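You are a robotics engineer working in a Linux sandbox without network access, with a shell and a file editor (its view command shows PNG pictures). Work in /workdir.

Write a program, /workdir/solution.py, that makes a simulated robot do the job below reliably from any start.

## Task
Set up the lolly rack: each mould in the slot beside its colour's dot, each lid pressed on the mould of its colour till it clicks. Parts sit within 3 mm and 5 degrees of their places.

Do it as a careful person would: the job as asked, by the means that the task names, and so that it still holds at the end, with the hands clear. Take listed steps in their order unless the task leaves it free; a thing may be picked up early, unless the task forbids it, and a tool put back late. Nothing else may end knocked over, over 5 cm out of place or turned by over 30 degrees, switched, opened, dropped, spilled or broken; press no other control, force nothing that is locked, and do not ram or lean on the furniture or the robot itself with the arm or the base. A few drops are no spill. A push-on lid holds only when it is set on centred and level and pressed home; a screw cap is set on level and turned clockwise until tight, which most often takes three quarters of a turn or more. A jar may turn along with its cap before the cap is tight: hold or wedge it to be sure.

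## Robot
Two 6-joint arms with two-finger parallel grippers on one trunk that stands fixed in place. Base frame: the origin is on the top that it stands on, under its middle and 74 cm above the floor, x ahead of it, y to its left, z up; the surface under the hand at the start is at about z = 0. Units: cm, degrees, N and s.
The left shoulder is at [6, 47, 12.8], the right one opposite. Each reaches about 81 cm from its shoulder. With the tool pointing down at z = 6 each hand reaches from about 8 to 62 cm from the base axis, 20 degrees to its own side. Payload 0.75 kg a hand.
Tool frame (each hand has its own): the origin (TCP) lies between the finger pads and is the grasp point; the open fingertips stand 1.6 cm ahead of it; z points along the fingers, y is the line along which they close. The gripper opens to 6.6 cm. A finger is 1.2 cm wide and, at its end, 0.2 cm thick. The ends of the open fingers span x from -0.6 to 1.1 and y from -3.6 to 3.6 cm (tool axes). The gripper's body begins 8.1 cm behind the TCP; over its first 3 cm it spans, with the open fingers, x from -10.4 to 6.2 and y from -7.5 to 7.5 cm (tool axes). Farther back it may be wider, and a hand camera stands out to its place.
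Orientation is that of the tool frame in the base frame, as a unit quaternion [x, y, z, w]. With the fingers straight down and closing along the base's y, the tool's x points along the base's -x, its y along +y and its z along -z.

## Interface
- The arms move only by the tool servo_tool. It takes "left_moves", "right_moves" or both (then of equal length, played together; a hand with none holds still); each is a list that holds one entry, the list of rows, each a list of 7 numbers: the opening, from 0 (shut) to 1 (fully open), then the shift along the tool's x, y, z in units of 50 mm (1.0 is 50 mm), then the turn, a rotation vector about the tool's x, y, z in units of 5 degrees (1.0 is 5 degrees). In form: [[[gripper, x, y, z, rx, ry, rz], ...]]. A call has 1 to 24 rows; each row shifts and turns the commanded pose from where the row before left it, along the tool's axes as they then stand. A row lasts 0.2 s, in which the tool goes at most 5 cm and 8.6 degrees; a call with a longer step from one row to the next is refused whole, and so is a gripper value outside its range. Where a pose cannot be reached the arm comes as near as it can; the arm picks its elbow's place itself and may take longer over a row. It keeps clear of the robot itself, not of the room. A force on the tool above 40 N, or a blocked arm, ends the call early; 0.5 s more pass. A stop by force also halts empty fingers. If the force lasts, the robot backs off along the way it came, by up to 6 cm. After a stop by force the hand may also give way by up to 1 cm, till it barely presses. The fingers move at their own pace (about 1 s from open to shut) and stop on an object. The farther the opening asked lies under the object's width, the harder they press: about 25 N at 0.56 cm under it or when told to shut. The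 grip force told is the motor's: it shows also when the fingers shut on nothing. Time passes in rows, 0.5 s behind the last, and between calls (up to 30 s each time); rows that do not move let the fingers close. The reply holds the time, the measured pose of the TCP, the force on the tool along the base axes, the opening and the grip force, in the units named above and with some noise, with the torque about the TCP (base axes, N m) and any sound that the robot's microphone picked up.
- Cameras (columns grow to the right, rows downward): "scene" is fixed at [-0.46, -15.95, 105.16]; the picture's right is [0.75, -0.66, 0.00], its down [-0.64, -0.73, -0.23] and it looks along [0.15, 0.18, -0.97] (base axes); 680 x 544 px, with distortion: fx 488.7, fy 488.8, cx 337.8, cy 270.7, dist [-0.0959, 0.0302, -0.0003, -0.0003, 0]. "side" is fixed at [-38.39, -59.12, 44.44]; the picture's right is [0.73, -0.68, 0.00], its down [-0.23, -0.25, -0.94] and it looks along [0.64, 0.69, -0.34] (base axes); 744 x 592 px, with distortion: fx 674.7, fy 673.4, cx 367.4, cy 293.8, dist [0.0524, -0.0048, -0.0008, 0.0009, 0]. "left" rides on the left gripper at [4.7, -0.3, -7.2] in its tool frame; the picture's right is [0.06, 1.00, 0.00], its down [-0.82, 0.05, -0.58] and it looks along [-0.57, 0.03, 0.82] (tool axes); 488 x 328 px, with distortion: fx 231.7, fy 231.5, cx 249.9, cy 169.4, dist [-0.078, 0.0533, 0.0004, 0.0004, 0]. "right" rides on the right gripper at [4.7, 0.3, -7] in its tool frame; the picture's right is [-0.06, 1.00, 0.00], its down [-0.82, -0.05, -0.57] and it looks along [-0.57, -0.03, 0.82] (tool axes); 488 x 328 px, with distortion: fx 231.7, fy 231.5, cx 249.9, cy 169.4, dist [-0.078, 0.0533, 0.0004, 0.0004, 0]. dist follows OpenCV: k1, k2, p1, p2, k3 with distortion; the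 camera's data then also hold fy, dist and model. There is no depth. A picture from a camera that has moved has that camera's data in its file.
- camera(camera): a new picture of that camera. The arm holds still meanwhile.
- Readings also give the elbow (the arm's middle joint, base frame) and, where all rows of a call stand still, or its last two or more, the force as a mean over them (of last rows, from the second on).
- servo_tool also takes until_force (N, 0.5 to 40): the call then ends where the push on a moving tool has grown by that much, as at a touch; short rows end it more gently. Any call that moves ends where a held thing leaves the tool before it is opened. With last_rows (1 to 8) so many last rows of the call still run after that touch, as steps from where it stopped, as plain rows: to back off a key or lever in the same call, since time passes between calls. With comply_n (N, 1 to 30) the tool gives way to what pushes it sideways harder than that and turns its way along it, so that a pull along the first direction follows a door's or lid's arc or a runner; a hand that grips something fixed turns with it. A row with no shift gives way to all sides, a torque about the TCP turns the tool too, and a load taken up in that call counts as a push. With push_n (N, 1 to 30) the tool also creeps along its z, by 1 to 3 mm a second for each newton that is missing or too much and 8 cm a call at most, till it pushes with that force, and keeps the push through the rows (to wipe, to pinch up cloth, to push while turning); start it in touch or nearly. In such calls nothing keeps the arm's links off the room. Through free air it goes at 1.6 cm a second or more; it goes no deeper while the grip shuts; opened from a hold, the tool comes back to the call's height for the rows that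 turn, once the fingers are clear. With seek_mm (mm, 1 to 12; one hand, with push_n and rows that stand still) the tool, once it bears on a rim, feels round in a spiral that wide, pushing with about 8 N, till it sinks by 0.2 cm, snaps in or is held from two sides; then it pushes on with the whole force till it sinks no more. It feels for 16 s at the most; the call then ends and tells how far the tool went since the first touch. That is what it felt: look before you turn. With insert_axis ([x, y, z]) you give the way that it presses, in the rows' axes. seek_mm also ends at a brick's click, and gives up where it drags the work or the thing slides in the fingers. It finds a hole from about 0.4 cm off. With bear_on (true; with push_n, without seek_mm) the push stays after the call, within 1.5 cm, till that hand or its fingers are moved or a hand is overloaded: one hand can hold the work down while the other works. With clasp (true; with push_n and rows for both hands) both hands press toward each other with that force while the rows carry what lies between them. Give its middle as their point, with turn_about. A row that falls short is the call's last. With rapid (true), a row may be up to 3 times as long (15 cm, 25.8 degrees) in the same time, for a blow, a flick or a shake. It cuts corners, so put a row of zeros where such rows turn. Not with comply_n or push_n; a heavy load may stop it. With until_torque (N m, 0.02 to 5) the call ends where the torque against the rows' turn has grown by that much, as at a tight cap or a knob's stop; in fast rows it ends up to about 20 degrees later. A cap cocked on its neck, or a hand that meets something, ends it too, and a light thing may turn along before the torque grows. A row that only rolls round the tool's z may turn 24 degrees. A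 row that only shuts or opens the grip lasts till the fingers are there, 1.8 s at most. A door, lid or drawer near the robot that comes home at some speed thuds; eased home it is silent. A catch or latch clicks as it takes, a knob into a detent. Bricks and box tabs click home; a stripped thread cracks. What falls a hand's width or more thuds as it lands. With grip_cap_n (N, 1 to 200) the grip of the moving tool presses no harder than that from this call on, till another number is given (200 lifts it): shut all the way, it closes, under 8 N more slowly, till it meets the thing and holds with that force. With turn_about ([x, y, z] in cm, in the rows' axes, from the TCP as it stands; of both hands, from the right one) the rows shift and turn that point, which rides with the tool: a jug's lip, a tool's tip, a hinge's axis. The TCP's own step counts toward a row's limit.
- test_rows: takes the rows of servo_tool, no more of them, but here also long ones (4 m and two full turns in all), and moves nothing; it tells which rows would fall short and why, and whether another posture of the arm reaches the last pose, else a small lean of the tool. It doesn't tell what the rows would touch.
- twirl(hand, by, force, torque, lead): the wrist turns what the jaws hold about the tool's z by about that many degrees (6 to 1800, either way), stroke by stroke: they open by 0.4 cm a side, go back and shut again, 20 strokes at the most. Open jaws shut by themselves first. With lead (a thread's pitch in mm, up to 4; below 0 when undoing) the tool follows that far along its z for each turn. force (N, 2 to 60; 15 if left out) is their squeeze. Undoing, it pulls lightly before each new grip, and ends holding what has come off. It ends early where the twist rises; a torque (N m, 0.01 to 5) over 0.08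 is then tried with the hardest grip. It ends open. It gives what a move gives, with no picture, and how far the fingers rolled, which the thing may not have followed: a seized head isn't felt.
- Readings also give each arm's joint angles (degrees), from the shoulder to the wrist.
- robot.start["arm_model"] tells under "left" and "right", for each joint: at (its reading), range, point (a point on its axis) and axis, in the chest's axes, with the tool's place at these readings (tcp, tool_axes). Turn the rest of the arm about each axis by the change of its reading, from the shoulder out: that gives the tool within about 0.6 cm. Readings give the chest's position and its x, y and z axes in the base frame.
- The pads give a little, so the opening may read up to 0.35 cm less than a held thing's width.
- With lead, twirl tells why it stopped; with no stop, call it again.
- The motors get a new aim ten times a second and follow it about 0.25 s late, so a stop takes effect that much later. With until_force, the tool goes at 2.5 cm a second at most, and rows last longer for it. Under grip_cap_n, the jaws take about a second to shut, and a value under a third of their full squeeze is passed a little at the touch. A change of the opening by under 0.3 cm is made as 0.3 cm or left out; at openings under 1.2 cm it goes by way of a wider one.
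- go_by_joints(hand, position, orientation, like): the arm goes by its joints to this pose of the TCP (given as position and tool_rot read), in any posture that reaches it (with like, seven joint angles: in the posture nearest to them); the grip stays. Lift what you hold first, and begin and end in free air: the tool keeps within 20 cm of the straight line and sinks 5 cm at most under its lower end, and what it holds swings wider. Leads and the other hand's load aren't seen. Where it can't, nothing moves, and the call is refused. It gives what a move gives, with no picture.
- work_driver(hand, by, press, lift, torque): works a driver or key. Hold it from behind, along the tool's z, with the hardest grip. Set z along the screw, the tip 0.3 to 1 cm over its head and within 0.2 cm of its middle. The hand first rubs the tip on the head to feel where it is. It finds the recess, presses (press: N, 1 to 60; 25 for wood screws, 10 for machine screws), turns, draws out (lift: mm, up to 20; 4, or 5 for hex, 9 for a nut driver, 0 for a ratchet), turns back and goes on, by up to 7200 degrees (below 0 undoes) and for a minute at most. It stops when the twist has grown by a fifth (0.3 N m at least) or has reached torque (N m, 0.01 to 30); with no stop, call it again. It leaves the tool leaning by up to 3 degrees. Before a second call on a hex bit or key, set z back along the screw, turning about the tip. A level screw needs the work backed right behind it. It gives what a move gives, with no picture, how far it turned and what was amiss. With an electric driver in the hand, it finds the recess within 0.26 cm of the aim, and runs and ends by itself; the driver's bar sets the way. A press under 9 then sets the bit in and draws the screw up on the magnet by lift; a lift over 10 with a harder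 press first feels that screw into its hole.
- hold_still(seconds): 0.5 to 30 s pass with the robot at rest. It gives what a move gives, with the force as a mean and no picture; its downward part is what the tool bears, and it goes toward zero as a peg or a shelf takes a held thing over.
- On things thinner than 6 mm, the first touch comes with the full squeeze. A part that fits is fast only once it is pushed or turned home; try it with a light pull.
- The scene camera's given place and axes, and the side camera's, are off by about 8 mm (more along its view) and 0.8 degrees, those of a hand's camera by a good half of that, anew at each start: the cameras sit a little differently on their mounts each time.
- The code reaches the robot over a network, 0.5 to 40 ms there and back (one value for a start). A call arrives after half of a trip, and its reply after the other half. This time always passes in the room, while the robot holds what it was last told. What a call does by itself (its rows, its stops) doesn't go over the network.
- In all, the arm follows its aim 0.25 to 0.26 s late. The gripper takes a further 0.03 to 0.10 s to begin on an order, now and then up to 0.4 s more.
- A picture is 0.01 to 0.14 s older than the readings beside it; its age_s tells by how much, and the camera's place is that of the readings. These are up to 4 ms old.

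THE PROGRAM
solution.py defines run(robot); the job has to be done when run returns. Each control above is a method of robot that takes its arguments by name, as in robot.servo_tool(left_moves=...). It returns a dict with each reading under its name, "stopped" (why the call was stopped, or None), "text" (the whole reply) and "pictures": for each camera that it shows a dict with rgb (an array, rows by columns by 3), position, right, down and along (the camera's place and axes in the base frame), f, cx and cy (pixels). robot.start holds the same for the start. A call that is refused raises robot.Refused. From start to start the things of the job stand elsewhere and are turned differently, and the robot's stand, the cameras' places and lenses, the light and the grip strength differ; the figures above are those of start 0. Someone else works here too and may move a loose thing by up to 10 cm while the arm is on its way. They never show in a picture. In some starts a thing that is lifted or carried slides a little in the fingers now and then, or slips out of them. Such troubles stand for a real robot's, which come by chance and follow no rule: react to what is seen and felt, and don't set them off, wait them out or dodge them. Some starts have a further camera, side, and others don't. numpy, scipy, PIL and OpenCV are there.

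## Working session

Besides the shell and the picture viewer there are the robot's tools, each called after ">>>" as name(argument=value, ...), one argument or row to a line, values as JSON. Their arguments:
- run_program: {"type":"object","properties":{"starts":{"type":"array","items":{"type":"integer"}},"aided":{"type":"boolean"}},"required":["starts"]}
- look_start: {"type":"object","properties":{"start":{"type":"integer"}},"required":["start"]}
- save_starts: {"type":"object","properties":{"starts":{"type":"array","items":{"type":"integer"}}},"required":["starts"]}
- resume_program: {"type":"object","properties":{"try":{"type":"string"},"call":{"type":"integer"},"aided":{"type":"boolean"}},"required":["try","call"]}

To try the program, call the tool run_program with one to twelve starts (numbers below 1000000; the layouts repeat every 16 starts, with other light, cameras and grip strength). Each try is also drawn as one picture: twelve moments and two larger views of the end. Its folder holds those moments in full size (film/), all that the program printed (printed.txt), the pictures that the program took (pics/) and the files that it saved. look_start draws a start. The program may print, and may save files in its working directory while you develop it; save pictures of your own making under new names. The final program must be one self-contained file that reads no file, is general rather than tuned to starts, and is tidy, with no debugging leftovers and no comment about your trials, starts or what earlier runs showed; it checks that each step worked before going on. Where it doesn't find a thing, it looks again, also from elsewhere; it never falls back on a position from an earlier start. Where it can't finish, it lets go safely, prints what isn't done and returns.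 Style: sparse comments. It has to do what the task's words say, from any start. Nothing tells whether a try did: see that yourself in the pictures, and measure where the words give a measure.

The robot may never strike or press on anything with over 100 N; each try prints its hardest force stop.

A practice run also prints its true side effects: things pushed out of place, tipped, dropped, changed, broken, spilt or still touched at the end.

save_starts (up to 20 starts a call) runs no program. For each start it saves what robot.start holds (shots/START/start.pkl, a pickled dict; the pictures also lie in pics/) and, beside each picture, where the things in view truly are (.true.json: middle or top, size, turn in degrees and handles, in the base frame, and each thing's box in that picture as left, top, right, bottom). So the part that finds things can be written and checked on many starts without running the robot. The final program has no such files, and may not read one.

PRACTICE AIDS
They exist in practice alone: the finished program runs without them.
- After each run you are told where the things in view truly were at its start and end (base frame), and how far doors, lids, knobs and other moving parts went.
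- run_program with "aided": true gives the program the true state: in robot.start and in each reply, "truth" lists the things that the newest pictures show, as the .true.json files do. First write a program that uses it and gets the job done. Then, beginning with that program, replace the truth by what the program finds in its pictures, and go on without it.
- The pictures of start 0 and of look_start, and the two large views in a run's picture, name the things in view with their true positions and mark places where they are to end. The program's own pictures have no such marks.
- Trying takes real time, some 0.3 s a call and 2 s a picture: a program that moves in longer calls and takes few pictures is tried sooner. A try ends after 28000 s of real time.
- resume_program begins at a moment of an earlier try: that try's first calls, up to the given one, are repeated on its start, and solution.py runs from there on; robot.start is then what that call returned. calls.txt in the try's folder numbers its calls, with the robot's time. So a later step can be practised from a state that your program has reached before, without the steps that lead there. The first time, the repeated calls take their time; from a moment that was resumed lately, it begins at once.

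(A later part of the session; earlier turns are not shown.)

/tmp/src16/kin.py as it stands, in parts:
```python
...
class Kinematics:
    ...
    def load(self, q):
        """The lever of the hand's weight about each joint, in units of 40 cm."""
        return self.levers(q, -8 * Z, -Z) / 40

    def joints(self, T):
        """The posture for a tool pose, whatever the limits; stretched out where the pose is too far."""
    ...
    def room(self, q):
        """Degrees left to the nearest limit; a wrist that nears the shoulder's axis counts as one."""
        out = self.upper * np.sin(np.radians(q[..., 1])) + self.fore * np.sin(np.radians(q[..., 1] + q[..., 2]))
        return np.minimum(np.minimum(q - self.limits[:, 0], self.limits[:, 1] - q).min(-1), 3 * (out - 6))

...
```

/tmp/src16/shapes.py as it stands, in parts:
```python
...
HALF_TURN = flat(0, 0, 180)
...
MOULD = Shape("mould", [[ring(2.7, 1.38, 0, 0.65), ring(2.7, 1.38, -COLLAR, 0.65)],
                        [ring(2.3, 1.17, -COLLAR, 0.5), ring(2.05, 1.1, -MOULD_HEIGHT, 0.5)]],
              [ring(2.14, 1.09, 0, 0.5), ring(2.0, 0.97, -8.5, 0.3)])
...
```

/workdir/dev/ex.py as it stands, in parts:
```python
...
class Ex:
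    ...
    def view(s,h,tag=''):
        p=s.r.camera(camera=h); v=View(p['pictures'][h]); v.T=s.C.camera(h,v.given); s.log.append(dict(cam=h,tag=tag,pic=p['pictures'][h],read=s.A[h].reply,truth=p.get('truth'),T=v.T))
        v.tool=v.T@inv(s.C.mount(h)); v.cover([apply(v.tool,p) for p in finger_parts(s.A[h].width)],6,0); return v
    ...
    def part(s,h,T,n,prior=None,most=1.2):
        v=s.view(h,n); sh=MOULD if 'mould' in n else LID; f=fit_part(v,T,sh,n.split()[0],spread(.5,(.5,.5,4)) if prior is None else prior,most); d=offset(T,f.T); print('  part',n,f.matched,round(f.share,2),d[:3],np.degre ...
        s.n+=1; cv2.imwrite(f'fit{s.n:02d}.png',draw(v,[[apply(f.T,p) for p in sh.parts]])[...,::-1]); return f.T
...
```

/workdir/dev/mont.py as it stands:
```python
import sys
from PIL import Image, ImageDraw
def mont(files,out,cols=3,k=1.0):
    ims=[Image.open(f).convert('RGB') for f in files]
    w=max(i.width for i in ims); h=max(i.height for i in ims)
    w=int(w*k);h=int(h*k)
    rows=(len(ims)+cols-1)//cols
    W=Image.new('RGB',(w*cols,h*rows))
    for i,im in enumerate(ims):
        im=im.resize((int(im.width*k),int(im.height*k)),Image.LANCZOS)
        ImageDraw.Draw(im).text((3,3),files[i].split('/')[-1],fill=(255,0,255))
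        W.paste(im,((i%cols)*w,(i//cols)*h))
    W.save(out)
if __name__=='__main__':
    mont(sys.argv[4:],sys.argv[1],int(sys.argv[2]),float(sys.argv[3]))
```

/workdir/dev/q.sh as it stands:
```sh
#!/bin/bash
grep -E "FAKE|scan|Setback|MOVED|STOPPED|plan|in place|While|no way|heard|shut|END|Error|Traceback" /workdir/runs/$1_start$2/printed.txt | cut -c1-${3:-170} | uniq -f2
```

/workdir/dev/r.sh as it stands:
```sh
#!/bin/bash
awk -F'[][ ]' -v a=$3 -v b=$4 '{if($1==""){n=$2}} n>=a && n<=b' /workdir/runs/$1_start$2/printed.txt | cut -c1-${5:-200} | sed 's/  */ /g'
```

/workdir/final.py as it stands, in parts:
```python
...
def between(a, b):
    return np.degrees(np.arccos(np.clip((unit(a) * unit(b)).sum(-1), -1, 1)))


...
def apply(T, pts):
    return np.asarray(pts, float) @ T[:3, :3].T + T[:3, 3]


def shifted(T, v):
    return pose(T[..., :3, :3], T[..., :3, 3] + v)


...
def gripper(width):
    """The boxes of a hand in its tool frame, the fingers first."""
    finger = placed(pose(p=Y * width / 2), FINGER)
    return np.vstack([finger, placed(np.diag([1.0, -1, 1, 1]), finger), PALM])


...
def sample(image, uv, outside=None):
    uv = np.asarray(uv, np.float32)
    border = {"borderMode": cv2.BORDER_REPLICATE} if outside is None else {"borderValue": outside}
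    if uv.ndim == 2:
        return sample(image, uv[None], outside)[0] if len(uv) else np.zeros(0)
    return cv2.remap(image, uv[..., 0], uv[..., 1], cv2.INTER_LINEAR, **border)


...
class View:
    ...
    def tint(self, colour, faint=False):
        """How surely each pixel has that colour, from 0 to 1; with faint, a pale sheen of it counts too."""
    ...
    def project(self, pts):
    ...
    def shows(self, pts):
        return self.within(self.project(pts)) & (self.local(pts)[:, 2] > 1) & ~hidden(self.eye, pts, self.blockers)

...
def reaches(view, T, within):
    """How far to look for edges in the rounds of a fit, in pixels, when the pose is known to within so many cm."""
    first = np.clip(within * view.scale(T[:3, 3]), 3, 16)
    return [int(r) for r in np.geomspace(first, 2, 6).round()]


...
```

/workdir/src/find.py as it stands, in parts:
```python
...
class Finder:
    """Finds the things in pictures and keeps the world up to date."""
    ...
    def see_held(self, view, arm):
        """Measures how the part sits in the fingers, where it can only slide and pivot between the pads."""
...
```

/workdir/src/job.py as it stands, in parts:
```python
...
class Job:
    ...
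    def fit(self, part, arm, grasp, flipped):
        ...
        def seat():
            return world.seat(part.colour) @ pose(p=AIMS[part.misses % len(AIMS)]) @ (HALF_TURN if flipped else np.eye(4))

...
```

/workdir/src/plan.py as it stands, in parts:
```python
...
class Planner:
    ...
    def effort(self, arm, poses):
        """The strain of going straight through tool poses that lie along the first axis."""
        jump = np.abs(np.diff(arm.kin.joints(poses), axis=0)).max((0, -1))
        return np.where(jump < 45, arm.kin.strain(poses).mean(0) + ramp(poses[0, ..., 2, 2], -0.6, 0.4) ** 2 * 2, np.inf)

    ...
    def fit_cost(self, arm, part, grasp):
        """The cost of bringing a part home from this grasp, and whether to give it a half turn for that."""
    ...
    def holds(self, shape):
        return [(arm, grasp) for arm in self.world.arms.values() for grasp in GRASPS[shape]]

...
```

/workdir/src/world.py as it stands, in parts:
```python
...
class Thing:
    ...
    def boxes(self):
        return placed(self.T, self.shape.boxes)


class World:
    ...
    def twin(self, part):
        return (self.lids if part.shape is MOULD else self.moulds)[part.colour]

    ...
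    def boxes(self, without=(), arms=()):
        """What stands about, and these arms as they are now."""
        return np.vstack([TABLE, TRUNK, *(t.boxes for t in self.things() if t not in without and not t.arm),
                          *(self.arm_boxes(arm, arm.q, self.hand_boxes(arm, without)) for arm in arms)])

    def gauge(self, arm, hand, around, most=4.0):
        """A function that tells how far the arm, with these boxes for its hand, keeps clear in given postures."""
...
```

```bash
cd /workdir; dev/r.sh 019 65 120 182 200 | grep -E "held|plan|shut|Setback|MOVED|see blue" | head -40; for s in 72 76 79; do echo == $s; dev/q.sh 019 $s 150 | grep -E "Setback|MOVED|FAKE|no way|While"; done
```

```text
[120 224s] plan blue mould pick R Tx-90 roll0+0.4 > hand over L Hy-14 > fit
[124 233s] see blue lid q 0.00 [ 0.49 -0.06 -0.02 -0.01 0.01 -0.15] 
[124 233s] plan blue mould pick R Tx-90 roll0+0.4 > hand over L Hy-14 > fit
[127 236s] see blue mould q 0.85 [-0.11 -0.1 0.21 0.19 -0.06 0.37] 
[127 236s] see blue lid q 0.00 [ 0.32 -0.09 0.03 0. 0.01 0.08] 
[129 238s] see blue mould q 0.83 [-0.04 -0.02 -0.12 0.39 -0.15 -0.24] 
[131 239s] see blue mould q 0.82 [-0. -0.02 -0.04 0.38 -0.14 0.06] 
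[134 243s] see blue mould q 0.79 [ 0. -0.05 -0.15 0.46 -0.18 0.37] 
[135 244s] shut 4.20
[137 247s] held blue mould q 0.88 w 4.20 change [-0.21 0.06 0.45 -1.79 -1.43 0.28] vs Tx-90 [-0.2 0.09 1. -1.86 -2.13 -0.09] true [14.4, -28.4, 12.3] yaw 144.0 tilt 88
[137 247s] plan blue mould hand over L Hy-14 > fit
[139 253s] held blue mould q 0.80 w 4.20 change [ 0.01 -0.02 -0.06 -1.02 0.27 -0.14] vs Tx-90 [-0.19 0.07 0.94 -2.88 -1.86 -0.2 ] true [38.5, -15.8, 16.1] yaw 3.0 tilt 59
[142 258s] see blue mould q 0.84 [-0.12 -0.27 0.06 2.49 -0.15 -0.64] 
[146 263s] see blue mould q 0.78 [ 0.08 -0.23 -0.27 -0.62 -1.17 1.09] 
[149 266s] see blue mould q 0.73 [-0.03 0.1 0.12 0.25 1.07 -0.14] 
[151 268s] see blue mould q 0.77 [-0.03 0.07 0.05 1.49 2.99 -3. ] 
[152 269s] shut 2.67
[155 273s] held blue mould q 0.84 w 2.65 change [ 0.1 -0.03 0.09 -1.06 -4.77 -0.03] vs Hy-14 [ 0.09 -0.03 -0.05 -0.79 -0.37 -0.52] true [38.5, -15.7, 16.3] yaw 3.0 tilt 58
[156 277s] plan blue mould hand over R Ty-75 > hand over L Hy14 > fit
[158 280s] held blue mould q 0.79 w 2.65 change [-0. -0. 0. 0.01 -0.06 -0.04] vs Hy-14 [ 0.09 -0.03 -0.04 -0.77 -0.42 -0.56] true [25.0, -16.4, 15.6] yaw -60.0 tilt 56
[161 285s] see blue mould q 0.91 [ 0.05 0.23 -0.49 -2.61 -2.14 -0.47] 
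[163 287s] see blue mould q 0.87 [ 0.01 -0.1 0.41 1.49 0.42 -0.07] 
[166 290s] see blue mould q 0.85 [-0.02 -0. 0.05 0.01 0.36 -0.1 ] 
[169 293s] see blue mould q 0.79 [-0.07 -0. 0.33 0.62 1.62 0.96] 
[170 294s] shut 2.06
[173 297s] held blue mould q 0.32 w 2.10 change [0. 0. 0. 0. 0. 0.] vs Ty-75 [ 0.05 0.05 -0.3 1.11 1.76 -0.39] true [25.0, -16.3, 15.8] yaw -60.0 tilt 56
Setback with the blue mould: it cannot be made out in the fingers.
== 72
[175 298s] FAKE drop yellow mould at [20.78 -5.78 20.72]
Setback with the yellow mould: fake drop.
Setback with the yellow mould: the hand does not line up with it.
[206 345s] FAKE before take yellow mould [ 4.58 -7.56  0.  ]
Setback with the yellow mould: it was lost from sight.
[212 353s] FAKE rack hidden from the scene camera
There is no way to bring the red mould home for now.
[421 672s] FAKE drop green lid at [44.38 26.76 31.36]
Setback with the green lid: fake drop.
[525 813s] FAKE unseen red lid
== 76
FAKE no set-down
[48 100s] FAKE rack [ 0.82 -9.47  0.  ] 3.27570615782286
Setback with the blue mould: the rack is not where it was.
[61 128s] FAKE drop blue mould at [40.86 31.14 30.57]
Setback with the blue mould: fake drop.
[256 427s] FAKE drop green mould at [ 27.53 -16.53  20.24]
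Setback with the green mould: fake drop.
Setback with the green mould: the right hand cannot get at it.
Setback with the yellow mould: it does not go home.
[585 926s] FAKE before take green lid [-2.19  2.24  0.  ]
[599 943s]    !!MOVED red lid [38.6, -33.1, 6.5] -> [34.4, -25.4, 1.8] -1.0 103
== 79
[83 152s] FAKE unseen green mould
[106 198s] FAKE drop green mould at [20.22  3.04 21.54]
Setback with the green mould: fake drop.
[171 294s] FAKE rack [6.08 0.96 0.  ] -2.3488769437971992
Setback with the green mould: the rack is not where it was.
[206 350s] FAKE unseen yellow mould
[225 384s] FAKE drop yellow mould at [27.27  0.09 23.2 ]
Setback with the yellow mould: fake drop.
[239 407s] FAKE before take yellow mould [ 1.3  -4.86  0.  ]
Setback with the yellow mould: it was lost from sight.
[282 476s] FAKE rack [ 1.86 -5.    0.  ] -4.990240911602048
Setback with the yellow mould: the rack is not where it was.
[427 691s] FAKE unseen green lid
```

```bash
cd /workdir; cat > dev/lp.py <<'E'
from replay import *
for call in (236,390,425,456,487,567,714):
  try: J,W,v=load(19,call,65)
  except Exception as e: print(call,e); continue
  # state is saved before see_held; redo it
  arm=W.arms['left']; part=arm.part
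  if not part: print(call,'none'); continue
  J.finder.see_held(v,arm)
  for name,tool in (('held',inv(arm.grip)),('nominal',arm.grasp.T)):
    for flipped in (0,1):
        T=W.seat(part.colour)@(HALF_TURN if flipped else np.eye(4))@tool
        top=HOVER[MOULD]-0.8*(name=='held')
        way=np.array([shifted(T,d*Z) for d in (0.6,top-1,top)])
        e=J.planner.effort(arm,way)
        if e<math.inf or name=='held': print(call,name,arm.grasp.pitch,flipped,'tilt %.1f'%between(tool[:3,2],-Z),'effort %.1f'%e,'room',arm.kin.room(arm.kin.joints(way)).round(1),'spare',W.gauge(arm,gripper(arm.grasp.opening),W.boxes([part,W.twin(part)]),1.5)(arm.kin.joints(way)).round(2))
  print('   ',sorted((round(float(J.planner.fit_cost(a,part,g)[0]),1),a.hand,g.across,g.pitch) for a,g in J.planner.holds(MOULD))[:6])
E
cd dev; python3 lp.py; sed -n 40,85p ../src/kin.py
```

```text
236 held -28 0 tilt 25.4 effort inf room [-8. -8. -8.] spare [-1.76  1.5   1.5 ]
236 held -28 1 tilt 25.4 effort 0.5 room [33.  33.6 31.5] spare [-0.01  1.5   1.5 ]
236 nominal -28 1 tilt 28.0 effort 0.4 room [34.4 36.  33.9] spare [0.1 1.5 1.5]
    [(1.5, 'right', False, 0), (1.5, 'right', False, 0), (1.8, 'right', False, -7), (1.8, 'right', False, -7), (1.9, 'right', False, 7), (1.9, 'right', False, 7)]
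390 held -21 0 tilt 21.3 effort inf room [-8. -8. -8.] spare [-1.66  1.5   1.5 ]
390 held -21 1 tilt 21.3 effort 0.7 room [31.5 28.6 26.1] spare [-0.01  1.5   1.5 ]
390 nominal -21 1 tilt 21.0 effort 1.0 room [30.8 24.6 21.7] spare [0.13 1.5  1.5 ]
    [(1.5, 'right', False, 0), (1.5, 'right', False, 0), (1.8, 'right', False, -7), (1.8, 'right', False, -7), (1.9, 'right', False, 7), (1.9, 'right', False, 7)]
425 [Errno 2] No such file or directory: '/workdir/runs/019_start65/st/425.pkl'
456 [Errno 2] No such file or directory: '/workdir/runs/019_start65/st/456.pkl'
487 [Errno 2] No such file or directory: '/workdir/runs/019_start65/st/487.pkl'
567 [Errno 2] No such file or directory: '/workdir/runs/019_start65/st/567.pkl'
714 [Errno 2] No such file or directory: '/workdir/runs/019_start65/st/714.pkl'
        z = along * np.cos(bend) + toward * np.sin(bend)
        across = toward * np.cos(bend) - along * np.sin(bend)
        axes = np.stack([across * np.cos(spin) + pin * np.sin(spin), pin * np.cos(spin) - across * np.sin(spin), z], -1)
        return (first, pose(np.stack([under, side, along], -1), elbow),
                pose(axes, elbow + self.fore * along + self.hand * z), pin)

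    def forward(self, q):
        return self.frames(q)[2]

    def levers(self, q, point, force):
        """The torque about each joint of a force at a point of the tool."""
        first, second, T, pin = self.frames(q)
        wrist = T[:3, 3] - self.hand * T[:3, 2]
        origins = np.array([self.shoulder, self.shoulder, second[:3, 3], wrist, wrist, wrist])
        axes = np.array([Z, first[:3, 1], first[:3, 1], second[:3, 2], pin, T[:3, 2]])
        return (np.cross(apply(T, point) - origins, force) * axes).sum(1)

    def load(self, q):
        """The lever of the hand's weight about each joint, in units of 40 cm."""
        return self.levers(q, -8 * Z, -Z) / 40

    def joints(self, T):
        """The posture for a tool pose, whatever the limits; stretched out where the pose is too far."""
        z = T[..., :3, 2]
        w = T[..., :3, 3] - self.hand * z - self.shoulder
        d = np.clip(norm(w), 1.0, self.upper + self.fore - 1e-6)
        heading, slope = np.arctan2(w[..., 1], w[..., 0]), np.arctan2(norm(w[..., :2]), w[..., 2])
        upper = slope - np.arccos((self.upper ** 2 + d * d - self.fore ** 2) / (2 * self.upper * d))
        fore = slope + np.arccos((self.fore ** 2 + d * d - self.upper ** 2) / (2 * self.fore * d))
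        under, side, along = self.link(heading[..., None], fore[..., None])
        roll = np.arctan2((z * side).sum(-1), (z * under).sum(-1))
        pin = side * np.cos(roll)[..., None] - under * np.sin(roll)[..., None]
        spin = np.arctan2((pin * T[..., :3, 0]).sum(-1), (pin * T[..., :3, 1]).sum(-1))
        return np.degrees(np.stack([heading, upper, fore - upper, roll, np.radians(between(z, along)), spin], -1))

    def room(self, q):
        """Degrees left to the nearest limit; a wrist that nears the shoulder's axis counts as one."""
        out = self.upper * np.sin(np.radians(q[..., 1])) + self.fore * np.sin(np.radians(q[..., 1] + q[..., 2]))
        return np.minimum(np.minimum(q - self.limits[:, 0], self.limits[:, 1] - q).min(-1), 3 * (out - 6))

    def strain(self, T):
        """A cost for poses near the limits or the end of the reach, infinite for those too near."""
        q = self.joints(T)
        room = self.room(q)
        cost = 2 * ramp(room, 22, 6) ** 2 + 3 * ramp(q[..., 2], 48, 16) ** 2 + (q[..., 3] / 120) ** 2 + (q[..., 5] / 220) ** 2
        return np.where(room > 6, cost, np.inf)
```

```bash
cd /workdir; dev/r.sh 019 72 175 330 180 | grep -E "plan|Setback|no way|survey|see yellow|settle" | head -40; dev/r.sh 019 76 256 290 180 | grep -E "plan|Setback|no way|survey|locate" | head; python3 dev/mont.py dev/a.png 2 1.2 runs/019_start65/ov/{169_right,173_right}.jpg $(ls runs/019_start72/ov/* | awk -F/ '$4+0>=186 && $4+0<=203' | tail -2)
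```

```text
Setback with the yellow mould: fake drop.
[185 312s] survey ym:27,-6/82 rm:35,29/0 bl:33,-39/3 gl:55,-42/101 yl:27,-46/7 rl:39,-28/103 
[185 312s] plan yellow mould pick R Hy45 > set down R Hy0 > fit
[188 320s] plan yellow mould pick R Hy45 > set down R Hy0 > fit
[191 323s] see yellow mould q 0.86 [-0.05 -0.07 0.23 -0.22 0.14 -0.06] 
[193 326s] settle 1 calls [ 0.05 -0.02 -0.15] -> [-0. 0.01 -0.07 5.2 -2.97 0.14]
[194 326s] see yellow mould q 0.85 [ 0.01 0.04 -0.06 -0.06 0.22 0.49] 
[196 328s] see yellow mould q 0.84 [ 0.01 0.03 -0.18 -0.07 0.22 0.09] 
[198 329s] see yellow mould q 0.83 [-0.01 0.02 0.09 -0.12 0. 0.15] 
Setback with the yellow mould: the hand does not line up with it.
[204 337s] survey ym:27,-6/86 rm:35,29/0 bl:33,-39/3 gl:55,-42/101 yl:27,-46/7 rl:39,-28/103 
[204 337s] plan yellow mould pick L Ty120 > hand over R Hy0 > fit
[206 345s] plan yellow mould pick L Ty105 > hand over R Hy0 > fit
[209 349s] see yellow mould q 0.01 [ 1.41 -1.54 -0.67 0.06 -0. -4.01] 
Setback with the yellow mould: it was lost from sight.
[217 361s] survey ym:27,-6/84 rm:35,29/0 bl:33,-39/3 gl:55,-42/101 yl:27,-46/7 rl:39,-28/103 
[219 366s] plan red mould None
There is no way to bring the red mould home for now.
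[223 372s] survey ym:27,-6/84 rm:35,29/0 bl:33,-39/3 gl:55,-42/101 yl:27,-46/7 rl:39,-28/103 
[223 372s] plan yellow mould pick L Ty-105 > hand over R Hy0 > fit
[227 382s] plan yellow mould pick L Ty-105 > hand over R Hy0 > fit
[230 385s] see yellow mould q 0.93 [ 0.08 0.03 0.4 -0.07 0.06 -0.72] 
[232 389s] settle 1 calls [-0.01 0.04 -0.46] -> [-0.07 0. -0.01 -0.54 0.08 -0.03]
[233 389s] see yellow mould q 0.93 [-0.02 0.01 -0.3 0.06 -0.19 0.33] 
[235 392s] settle 1 calls [-0.22 0.11 0.08] -> [-0.06 -0.01 -0.14 -0.47 -0.06 -0.32]
[236 392s] see yellow mould q 0.91 [-0.04 -0.03 0.03 -0.03 -0.14 0.03] 
[238 395s] settle 1 calls [-0.08 0.18 0.04] -> [-0.03 -0.04 -0. -0.49 0.03 -0.17]
[239 395s] see yellow mould q 0.88 [-0.04 -0.02 0. 0.1 -0. -0. ] 
[242 398s] plan yellow mould hand over R Hy0 > fit
[249 414s] see yellow mould q 0.92 [ 0.02 0.23 0.24 1.68 -1.93 0.34] 
[251 418s] settle 1 calls [-0.03 0.1 -0.18] -> [ 0.08 0.1 -0.04 -0.16 -0.14 -0.04]
[252 418s] see yellow mould q 0.91 [-0.08 -0.05 0.07 -1.74 1.23 -0.93] 
[254 420s] see yellow mould q 0.88 [-0.02 0.01 -0.01 0.04 -0.12 0.11] 
[259 429s] plan yellow mould fit
[266 440s] settle 4 calls [ 0.13 0.07 -0.25] -> [ 0.02 0. -0.04 -0.26 -0. -0. ]
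[275 452s] see yellow mould q 0.78 [-0. 0.07 0.14 -0.17 0.45 -0.16] true [19.9, -7.4, 5.0] yaw 174.0 tilt 0
[279 458s] survey rm:35,29/0 bl:33,-39/3 gl:55,-42/101 yl:27,-46/7 rl:39,-28/103 
[279 458s] plan red mould pick L Hx21 > fit
[282 465s] plan red mould pick L Hx21 > fit
[291 476s] plan red mould fit
Setback with the green mould: fake drop.
[266 441s] survey gm:26,-15/0 ym:22,8/0 rm:50,21/0 bl:31,-47/103 gl:49,-41/103 yl:17,-32/105 rl:? 
[266 441s] plan green mould pick R Hy0 > fit
[269 450s] locate green mould q 0.70 (array([ 27.63, -16.53, 4.99]), 1) 10.97 true [27.4, -16.3, 5.0] yaw -52.0 tilt 0
[271 454s] locate green mould q 0.75 (array([ 27.62, -16.87, 5.14]), 1) 0.58 true [27.4, -16.3, 5.0] yaw -52.0 tilt 0
[271 454s] plan green mould None
Setback with the green mould: the right hand cannot get at it.
[278 464s] survey ym:22,8/0 rm:51,21/0 bl:31,-47/103 gl:49,-41/103 yl:17,-32/105 rl:? 
[281 469s] survey ym:22,8/0 rm:51,21/0 bl:31,-47/103 gl:49,-41/103 yl:17,-32/105 rl:? 
[281 469s] plan yellow mould pick R Hy7 > fit
```

View /workdir/dev/a.png

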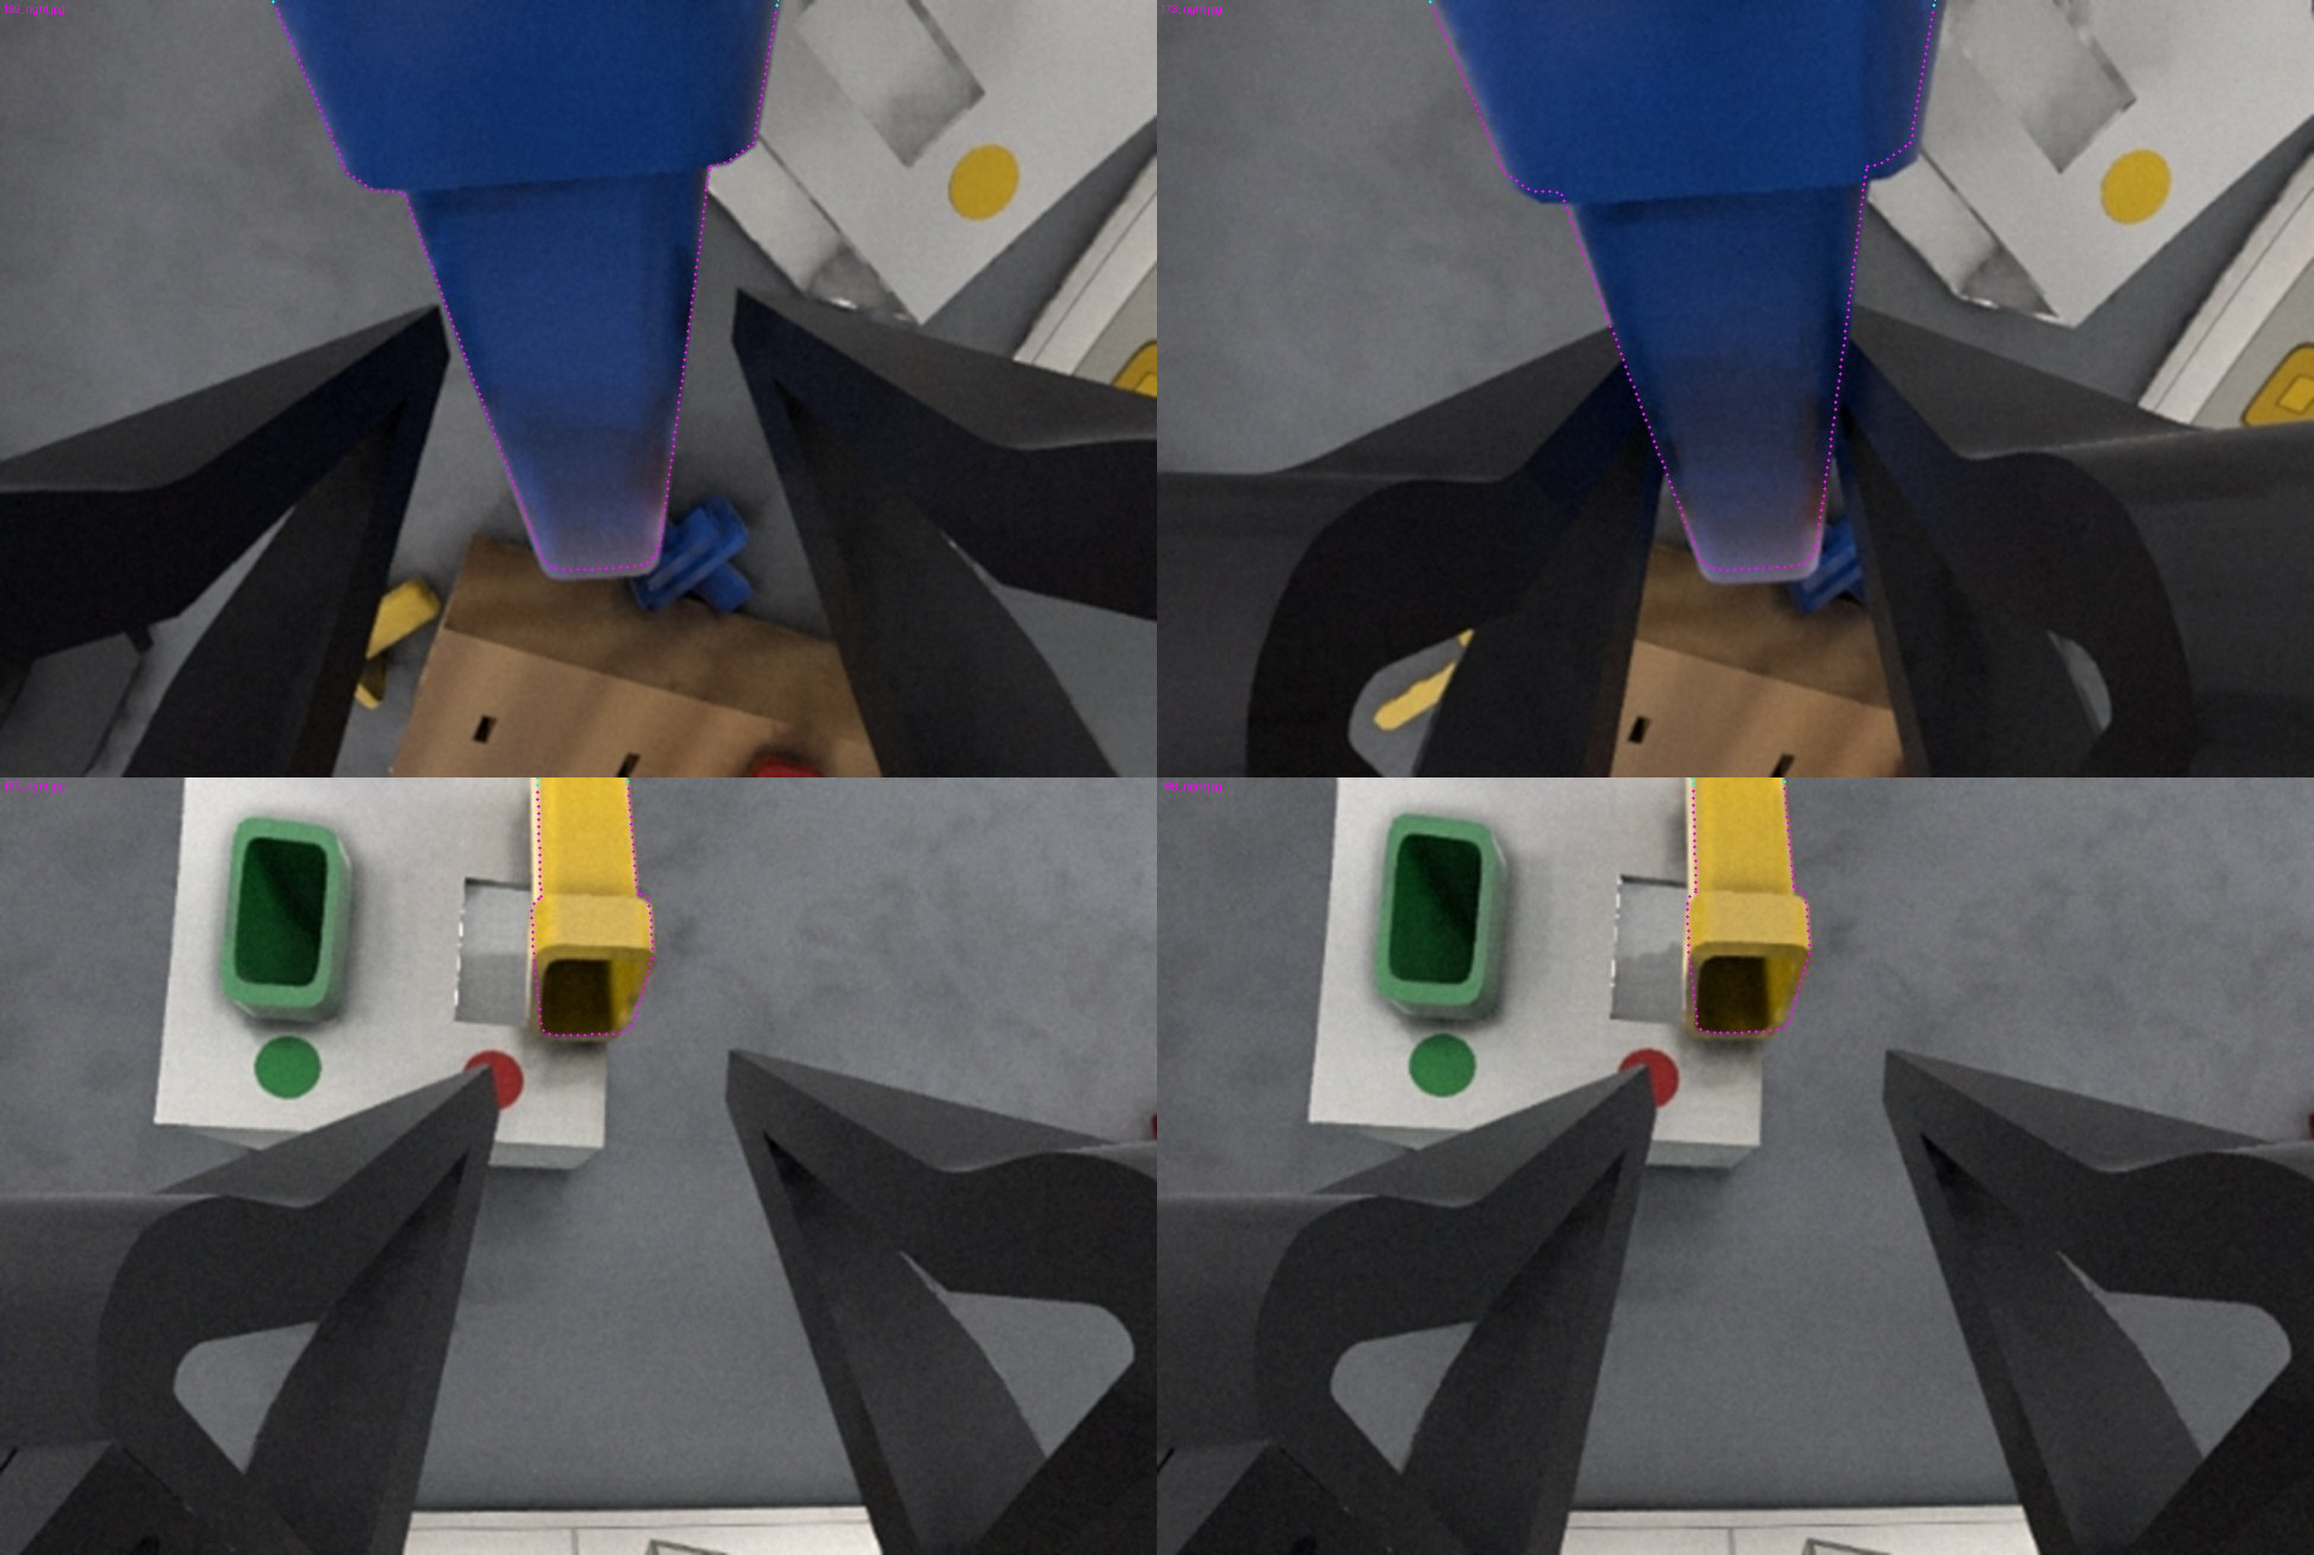

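```bash
cd /workdir; cat src/vision.py | sed -n 1,263p
```

```text
from kin import *


# Pictures and the fitting of shapes to them.

TINTS = {"red": (0, 11, 17, 0.30, 0.50), "yellow": (47, 9, 13, 0.36, 0.56), "green": (132, 24, 36, 0.18, 0.36),
         "blue": (222, 14, 24, 0.25, 0.45), "wood": (27, 8, 12, 0.2, 0.32)}


def sample(image, uv, outside=None):
    uv = np.asarray(uv, np.float32)
    border = {"borderMode": cv2.BORDER_REPLICATE} if outside is None else {"borderValue": outside}
    if uv.ndim == 2:
        return sample(image, uv[None], outside)[0] if len(uv) else np.zeros(0)
    return cv2.remap(image, uv[..., 0], uv[..., 1], cv2.INTER_LINEAR, **border)


def fill(mask, outlines, grow=0):
    """Paints the convex hulls of sets of pixels."""
    for uv in outlines:
        hull = cv2.convexHull(np.rint(np.clip(uv, -3000, 3000) * 4).astype(np.int32))
        cv2.fillConvexPoly(mask, hull, 1, shift=2)
        if grow:
            cv2.polylines(mask, [hull], True, 1, 2 * grow, shift=2)
    return mask


class View:
    """A white-balanced picture with its camera's lens and pose, and the boxes that may block the sight."""

    def __init__(self, name, data):
        self.name = name
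        rgb = np.asarray(data["rgb"])[:, :, :3].astype(np.float32)
        self.size = np.array(rgb.shape[1::-1])
        some = rgb[::4, ::4].reshape(-1, 3)
        grey = some[(some.max(1) > 45) & (some.max(1) < 245) & (np.ptp(some, axis=1) < 0.3 * some.max(1))]
        if len(grey) > 200:
            rgb /= np.median(grey / grey.mean(1, keepdims=True), axis=0) ** np.float32(0.7)
        self.rgb = rgb
        self.hue, self.saturation, self.value = cv2.split(cv2.cvtColor(cv2.GaussianBlur(rgb, (0, 0), 0.6), cv2.COLOR_RGB2HSV))
        self.light, self.white = np.log(self.value + 5), np.log(rgb.min(2) + 60)
        self.tints = {}
        self.f = np.array([data["f"], data.get("fy", data["f"])], float)
        self.c = np.array([data["cx"], data["cy"]], float)
        self.dist = np.array(data.get("dist", np.zeros(5)), float)
        u, _, vt = np.linalg.svd(np.array([data["right"], data["down"], data["along"]], float).T)
        self.T = self.given = pose(u @ vt, data["position"])
        self.blockers, self.glare = TABLE, False

    @property
    def eye(self):
        return self.T[:3, 3]

    def tint(self, colour, faint=False):
        """How surely each pixel has that colour, from 0 to 1; with faint, a pale sheen of it counts too."""
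        if colour not in self.tints:
            hue, near, far, pale, full = TINTS[colour]
            alike = ramp(np.abs((self.hue - hue + 180) % 360 - 180), far, near)
            sure = alike * ramp(self.saturation, pale, full) * ramp(self.saturation * self.value, 6, 13)
            self.tints[colour] = sure, 0.6 * sure + 0.4 * alike * ramp(self.saturation * self.value / (self.value + 15), 0.02, 0.16)
        return self.tints[colour][faint]

    def local(self, pts):
        return (pts - self.eye) @ self.T[:3, :3]

    def scale(self, point):
        """Pixels per cm there."""
        return self.f[0] / max(self.local(point)[2], 3)

    def project(self, pts):
        cam = self.local(pts)
        n = cam[..., :2] / np.maximum(cam[..., 2:], 0.3)
        x, y = n[..., 0], n[..., 1]
        k1, k2, p1, p2, k3 = self.dist
        r2 = np.minimum(x * x + y * y, 1.9)
        bent = n * (1 + r2 * (k1 + r2 * (k2 + r2 * k3)))[..., None]
        bent[..., 0] += 2 * p1 * x * y + p2 * (r2 + 2 * x * x)
        bent[..., 1] += 2 * p2 * x * y + p1 * (r2 + 2 * y * y)
        return bent * self.f + self.c

    def ray(self, uv):
        K = np.array([[self.f[0], 0, self.c[0]], [0, self.f[1], self.c[1]], [0, 0, 1]])
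        return unit(self.T[:3, :3] @ np.append(cv2.undistortPoints(np.array([[uv]], float), K, self.dist), 1))

    def on_plane(self, uv, z):
        d = self.ray(uv)
        return self.eye + d * (z - self.eye[2]) / min(d[2], -1e-3)

    def within(self, uv, border=3):
        return ((uv > border) & (uv < self.size - 1 - border)).all(-1)

    def shows(self, pts):
        return self.within(self.project(pts)) & (self.local(pts)[:, 2] > 1) & ~hidden(self.eye, pts, self.blockers)

    def mask(self, pieces, grow=0):
        ahead = [p for p in pieces if self.local(p)[:, 2].max() > 0.5]
        return fill(np.zeros(self.size[::-1], np.uint8), [self.project(p) for p in ahead], grow) > 0


def along_loop(view, loop, spacing):
    """Points along a closed line in space, their pixels and outward normals in the picture."""
    uv = view.project(loop)
    step = np.roll(uv, -1, 0) - uv
    length = np.minimum(norm(step), 600) + 1e-9
    ends = np.cumsum(length)
    s = np.arange(spacing / 2, ends[-1], spacing)
    i = np.searchsorted(ends, s)
    t = 1 - (ends[i] - s) / length[i]
    far = np.maximum(view.local(loop)[:, 2], 0.3)
    t = t * far[i] / (t * far[i] + (1 - t) * np.roll(far, -1)[i])
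    pts = loop[i] + t[:, None] * (np.roll(loop, -1, 0) - loop)[i]
    sense = np.sign(np.sum(uv[:, 0] * step[:, 1] - uv[:, 1] * step[:, 0]))
    return pts, view.project(pts), sense * unit(step[i, ::-1] * (1, -1))


def inside(polygon, uv):
    edge, to = np.roll(polygon, -1, 0) - polygon, uv[:, None] - polygon
    side = edge[:, 0] * to[..., 1] - edge[:, 1] * to[..., 0]
    return (side >= 0).all(1) | (side <= 0).all(1)


def hull_of(view, piece):
    return piece[cv2.convexHull(view.project(piece).astype(np.float32), returnPoints=False)[:, 0]]


def outline(view, pieces, spacing):
    """Points on the silhouette of a union of convex pieces."""
    loops = [hull_of(view, p) for p in pieces]
    hulls = [view.project(loop) for loop in loops]
    found = []
    for k, loop in enumerate(loops):
        pts, uv, normals = along_loop(view, loop, spacing)
        keep = np.ones(len(pts), bool)
        for hull in hulls[:k] + hulls[k + 1:]:
            keep &= ~inside(hull, uv + 2 * normals)
        found.append((pts[keep], uv[keep], normals[keep]))
    return [np.vstack(column) for column in zip(*found)]


def find_edges(view, image, pts, uv, normals, reach, least):
    """Looks along each normal for where the image falls. Gives the points that have such an edge, the normals,
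    the edges' distances in pixels, their weights, and how many points were looked at."""
    keep = view.shows(pts) & view.within(uv, reach / 2 + 3)
    pts, uv, normals = pts[keep], uv[keep], normals[keep]
    if not len(pts):
        return pts, normals, np.zeros(0), np.zeros(0), 0
    t = np.arange(-reach - 3, reach + 3.1, 0.5)
    across = uv[:, None] + t[None, :, None] * normals[:, None]
    total = np.cumsum(sample(image, across), axis=1)
    k = np.arange(6, len(t) - 6)
    fall = (total[:, k - 1] - total[:, k - 5] - total[:, k + 4] + total[:, k]) / 4
    best = np.argmax(fall * (1 - 0.35 * np.abs(t[k]) / reach), axis=1)
    rows = np.arange(len(pts))
    strength, best = fall[rows, best], best + 6
    near = sample(view.rgb, across)[rows[:, None], best[:, None] + np.arange(-5, 6)]
    change = near[:, 0] + near[:, 1] - near[:, -1] - near[:, -2]
    slope = np.maximum(np.einsum("ijk,ik->ij", near[:, :-2] - near[:, 2:], change), 0) ** 2
    distance = t[best] + slope @ np.arange(-2, 2.1, 0.5) / (slope.sum(1) + 1e-6)
    good = strength > least
    return pts[good], normals[good], distance[good], np.minimum(strength[good] / (2.5 * least), 1), len(pts)


def rack_lines(view, T):
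    """The rack top's edges with the normals pointing away from the white."""
    spacing = np.clip(0.5 * view.scale(T[:3, 3]), 2.5, 6)
    pts, uv, normals = along_loop(view, apply(T, ring(10.5, 6.5, 0)), spacing)
    side = ((view.project(pts - RACK_TOP * T[:3, 2]) - uv) * normals).sum(1)
    keep = (side < 0) | (side > 12)  # a side wall seen as a thin strip blurs the edge
    found = [(pts[keep], uv[keep], normals[keep])]
    for sx, sy in QUADRANTS:
        for loop, (x, y), share in ((ring(*SLOT_HALF, 0), SLOT, 1.0), (ring(DOT_RADIUS, DOT_RADIUS, 0, DOT_RADIUS), DOT, 0.5)):
            pts, uv, normals = along_loop(view, apply(T, loop + (sx * x, sy * y, 0)), spacing * share)
            found.append((pts, uv, -normals))
    pts, uv, normals = (np.vstack(column) for column in zip(*found))
    keep = ~hidden(view.eye, pts + 0.5 * unit(pts - view.eye), view.blockers)  # also what a collar only just covers
    return pts[keep], uv[keep], normals[keep]


def creases(view, shape, T, spacing, reach):
    """The lines within a part seen from above, with the normals pointing to their dark side."""
    rim, *floor = (apply(T, crease) for crease in shape.creases)
    pts, uv, normals = along_loop(view, rim, spacing)
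    if floor:
        inner, at, way = along_loop(view, floor[0], spacing)
        keep, also, way = slice(None), inside(view.project(rim), at + (reach + 2) * way), -way
    else:
        handle = hull_of(view, shape.at(T)[0])
        inner, at, way = along_loop(view, handle, spacing / 1.5)
        keep = ~inside(view.project(handle), uv)
        also = inside(view.project(rim), at + (reach + 2) * way) & ((inner - T[:3, 3]) @ T[:3, 2] < 1.2)
    return [np.vstack([a[keep], b[also]]) for a, b in ((pts, inner), (uv, at), (-normals, way))]


def edges_of(view, shape, colour, T, reach):
    if shape is RACK:
        return find_edges(view, view.white, *rack_lines(view, T), reach, 0.05)
    if shape is LEAFLET:
        return find_edges(view, view.white, *along_loop(view, apply(T, PAGE), 6), reach, 0.15)
    spacing = np.clip((0.6 if shape is HOLDER else 0.25) * view.scale(T[:3, 3]), 2, 8 if shape is HOLDER else 5)
    pts, uv, normals = outline(view, shape.at(T), spacing)
    if shape is HOLDER or spacing < 2.5 or between(T[:3, 2], view.eye - T[:3, 3]) > 60:
        return find_edges(view, view.tint(colour, reach <= 5), pts, uv, normals, reach, 0.1)
    # Sides seen at a grazing angle mirror what lies beyond them.
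    height = (pts - T[:3, 3]) @ T[:3, 2] - shape.creases[0][0, 2]
    keep = (height > -0.05) | (between(T[:3, 2], view.eye - pts) > 28) | ((height < -2) & (not view.glare))
    found = [find_edges(view, view.tint(colour, reach <= 5), pts[keep], uv[keep], normals[keep], reach, 0.1)]
    if reach <= 8:
        least = 0.1 if shape.name == "mould" else 0.06
        found.append(find_edges(view, view.light, *creases(view, shape, T, spacing, reach), reach, least))
    return [np.concatenate(column) for column in list(zip(*found))[:4]] + [sum(f[4] for f in found)]


class Fit:
    """Moves the pose T till the edges of its shape lie on those in the pictures. Holds the pose, what the
    pictures alone tell about it, and how many of its edges were found."""

    def __init__(self, views, shape, colour, T, prior, reaches=(10, 7, 5, 3, 2, 2), expected=None):
        expected, pull = T if expected is None else expected, np.linalg.inv(prior)
        for reach in reaches:
            rows, misses, weights, looked = [], [], [], 0
            for view in views:
                pts, normals, distance, weight, count = edges_of(view, shape, colour, T, reach)
                uv = view.project(pts)
                slope = np.stack([((view.project(pts + 0.01 * e) - uv) * normals).sum(1) / 0.01 for e in (X, Y, Z)], 1)
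                rows.append(np.hstack([slope, np.cross(pts - T[:3, 3], slope)]))
                misses.append(distance)
                weights.append(weight * min(1.0, 40 / max(len(pts), 1)))
                looked += count
            J, miss, weight = np.vstack(rows), np.concatenate(misses), np.concatenate(weights)
            step, back = np.zeros(6), offset(T, expected)
            for scale in (reach, reach / 2, reach / 4, reach / 4):
                w = weight / (1 + ((miss - J @ step) / scale) ** 2) / 0.5 ** 2
                self.information = J.T @ (J * w[:, None])
                step = np.linalg.solve(self.information + pull, J.T @ (w * miss) + pull @ back)
            T = nudged(T, step)
        self.T, self.matched = T, int((np.abs(miss - J @ step) < 1.0).sum())
        self.looked, self.share = looked, self.matched / max(looked, 1)


def slid(view, shape, colour, T, most):
    """T moved across the view, by up to so many cm, to where its lines best meet edges."""
    if shape is RACK:
        (pts, uv, normals), image, cap = rack_lines(view, T), view.white, 0.4
    else:
        (pts, uv, normals), image, cap = outline(view, shape.at(T), 3.0), view.tint(colour), 1.0
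    scale = view.scale(T[:3, 3])
    pixels = min(most * scale, 70)
    stride = max(1.5, pixels / 14)
    steps = np.arange(-pixels, pixels + 0.1, stride)
    shifts = np.stack(np.meshgrid(steps, steps), -1).reshape(-1, 2)
    keep = np.flatnonzero(view.shows(pts))
    keep = keep[::1 + len(keep) // 160]
    if len(keep) < 8:
        return T
    at, n = uv[keep] + shifts[:, None], normals[keep] * max(2.0, stride)
    score = (np.clip(sample(image, at - n) - sample(image, at + n), -cap / 2, cap) * view.within(at)).sum(1)
    return shifted(T, view.T[:3, :2] @ shifts[np.argmax(score * (1 - 0.15 * norm(shifts) / pixels))] / scale)


def reaches(view, T, within):
    """How far to look for edges in the rounds of a fit, in pixels, when the pose is known to within so many cm."""
    first = np.clip(within * view.scale(T[:3, 3]), 3, 16)
    return [int(r) for r in np.geomspace(first, 2, 6).round()]
```

```bash
cd /workdir/dev; cat > lq.py <<'E'
from replay import *
J,W,v=load(19,173,65); arm=W.arms['right']; part=arm.part
q0=Finder.quality
def q(s,view,part,fit,labels):
    r=q0(s,view,part,fit,labels); shape=part.looks
    pts = apply(fit.T, shape.points); shown = view.shows(pts); telling = shown & ((shape.points[:, 2] > -COLLAR) | (not view.glare))
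    print('q %.2f telling %.2f shown %.2f cov %.2f share %.2f matched %d glare %s'%(r,telling.mean(),shown.mean(),sample(view.tint(part.colour, True), view.project(pts[telling])).mean() if telling.any() else 0,fit.share,fit.matched,view.glare)); return r
Finder.quality=q
print(J.finder.see_held(v,arm), reaches(v,part.T,0.25))
E
python3 lq.py | head -8;
```

```text
q 0.00 telling 0.08 shown 0.80 cov 1.00 share 0.55 matched 64 glare True
q 0.00 telling 0.07 shown 0.80 cov 1.00 share 0.61 matched 69 glare True
q 0.00 telling 0.05 shown 0.77 cov 1.00 share 0.45 matched 47 glare True
q 0.00 telling 0.11 shown 0.82 cov 1.00 share 0.53 matched 64 glare True
q 0.00 telling 0.11 shown 0.82 cov 1.00 share 0.52 matched 62 glare True
q 0.00 telling 0.05 shown 0.77 cov 1.00 share 0.49 matched 50 glare True
q 0.00 telling 0.09 shown 0.82 cov 1.00 share 0.43 matched 45 glare True
q 0.00 telling 0.11 shown 0.83 cov 1.00 share 0.53 matched 63 glare True
```

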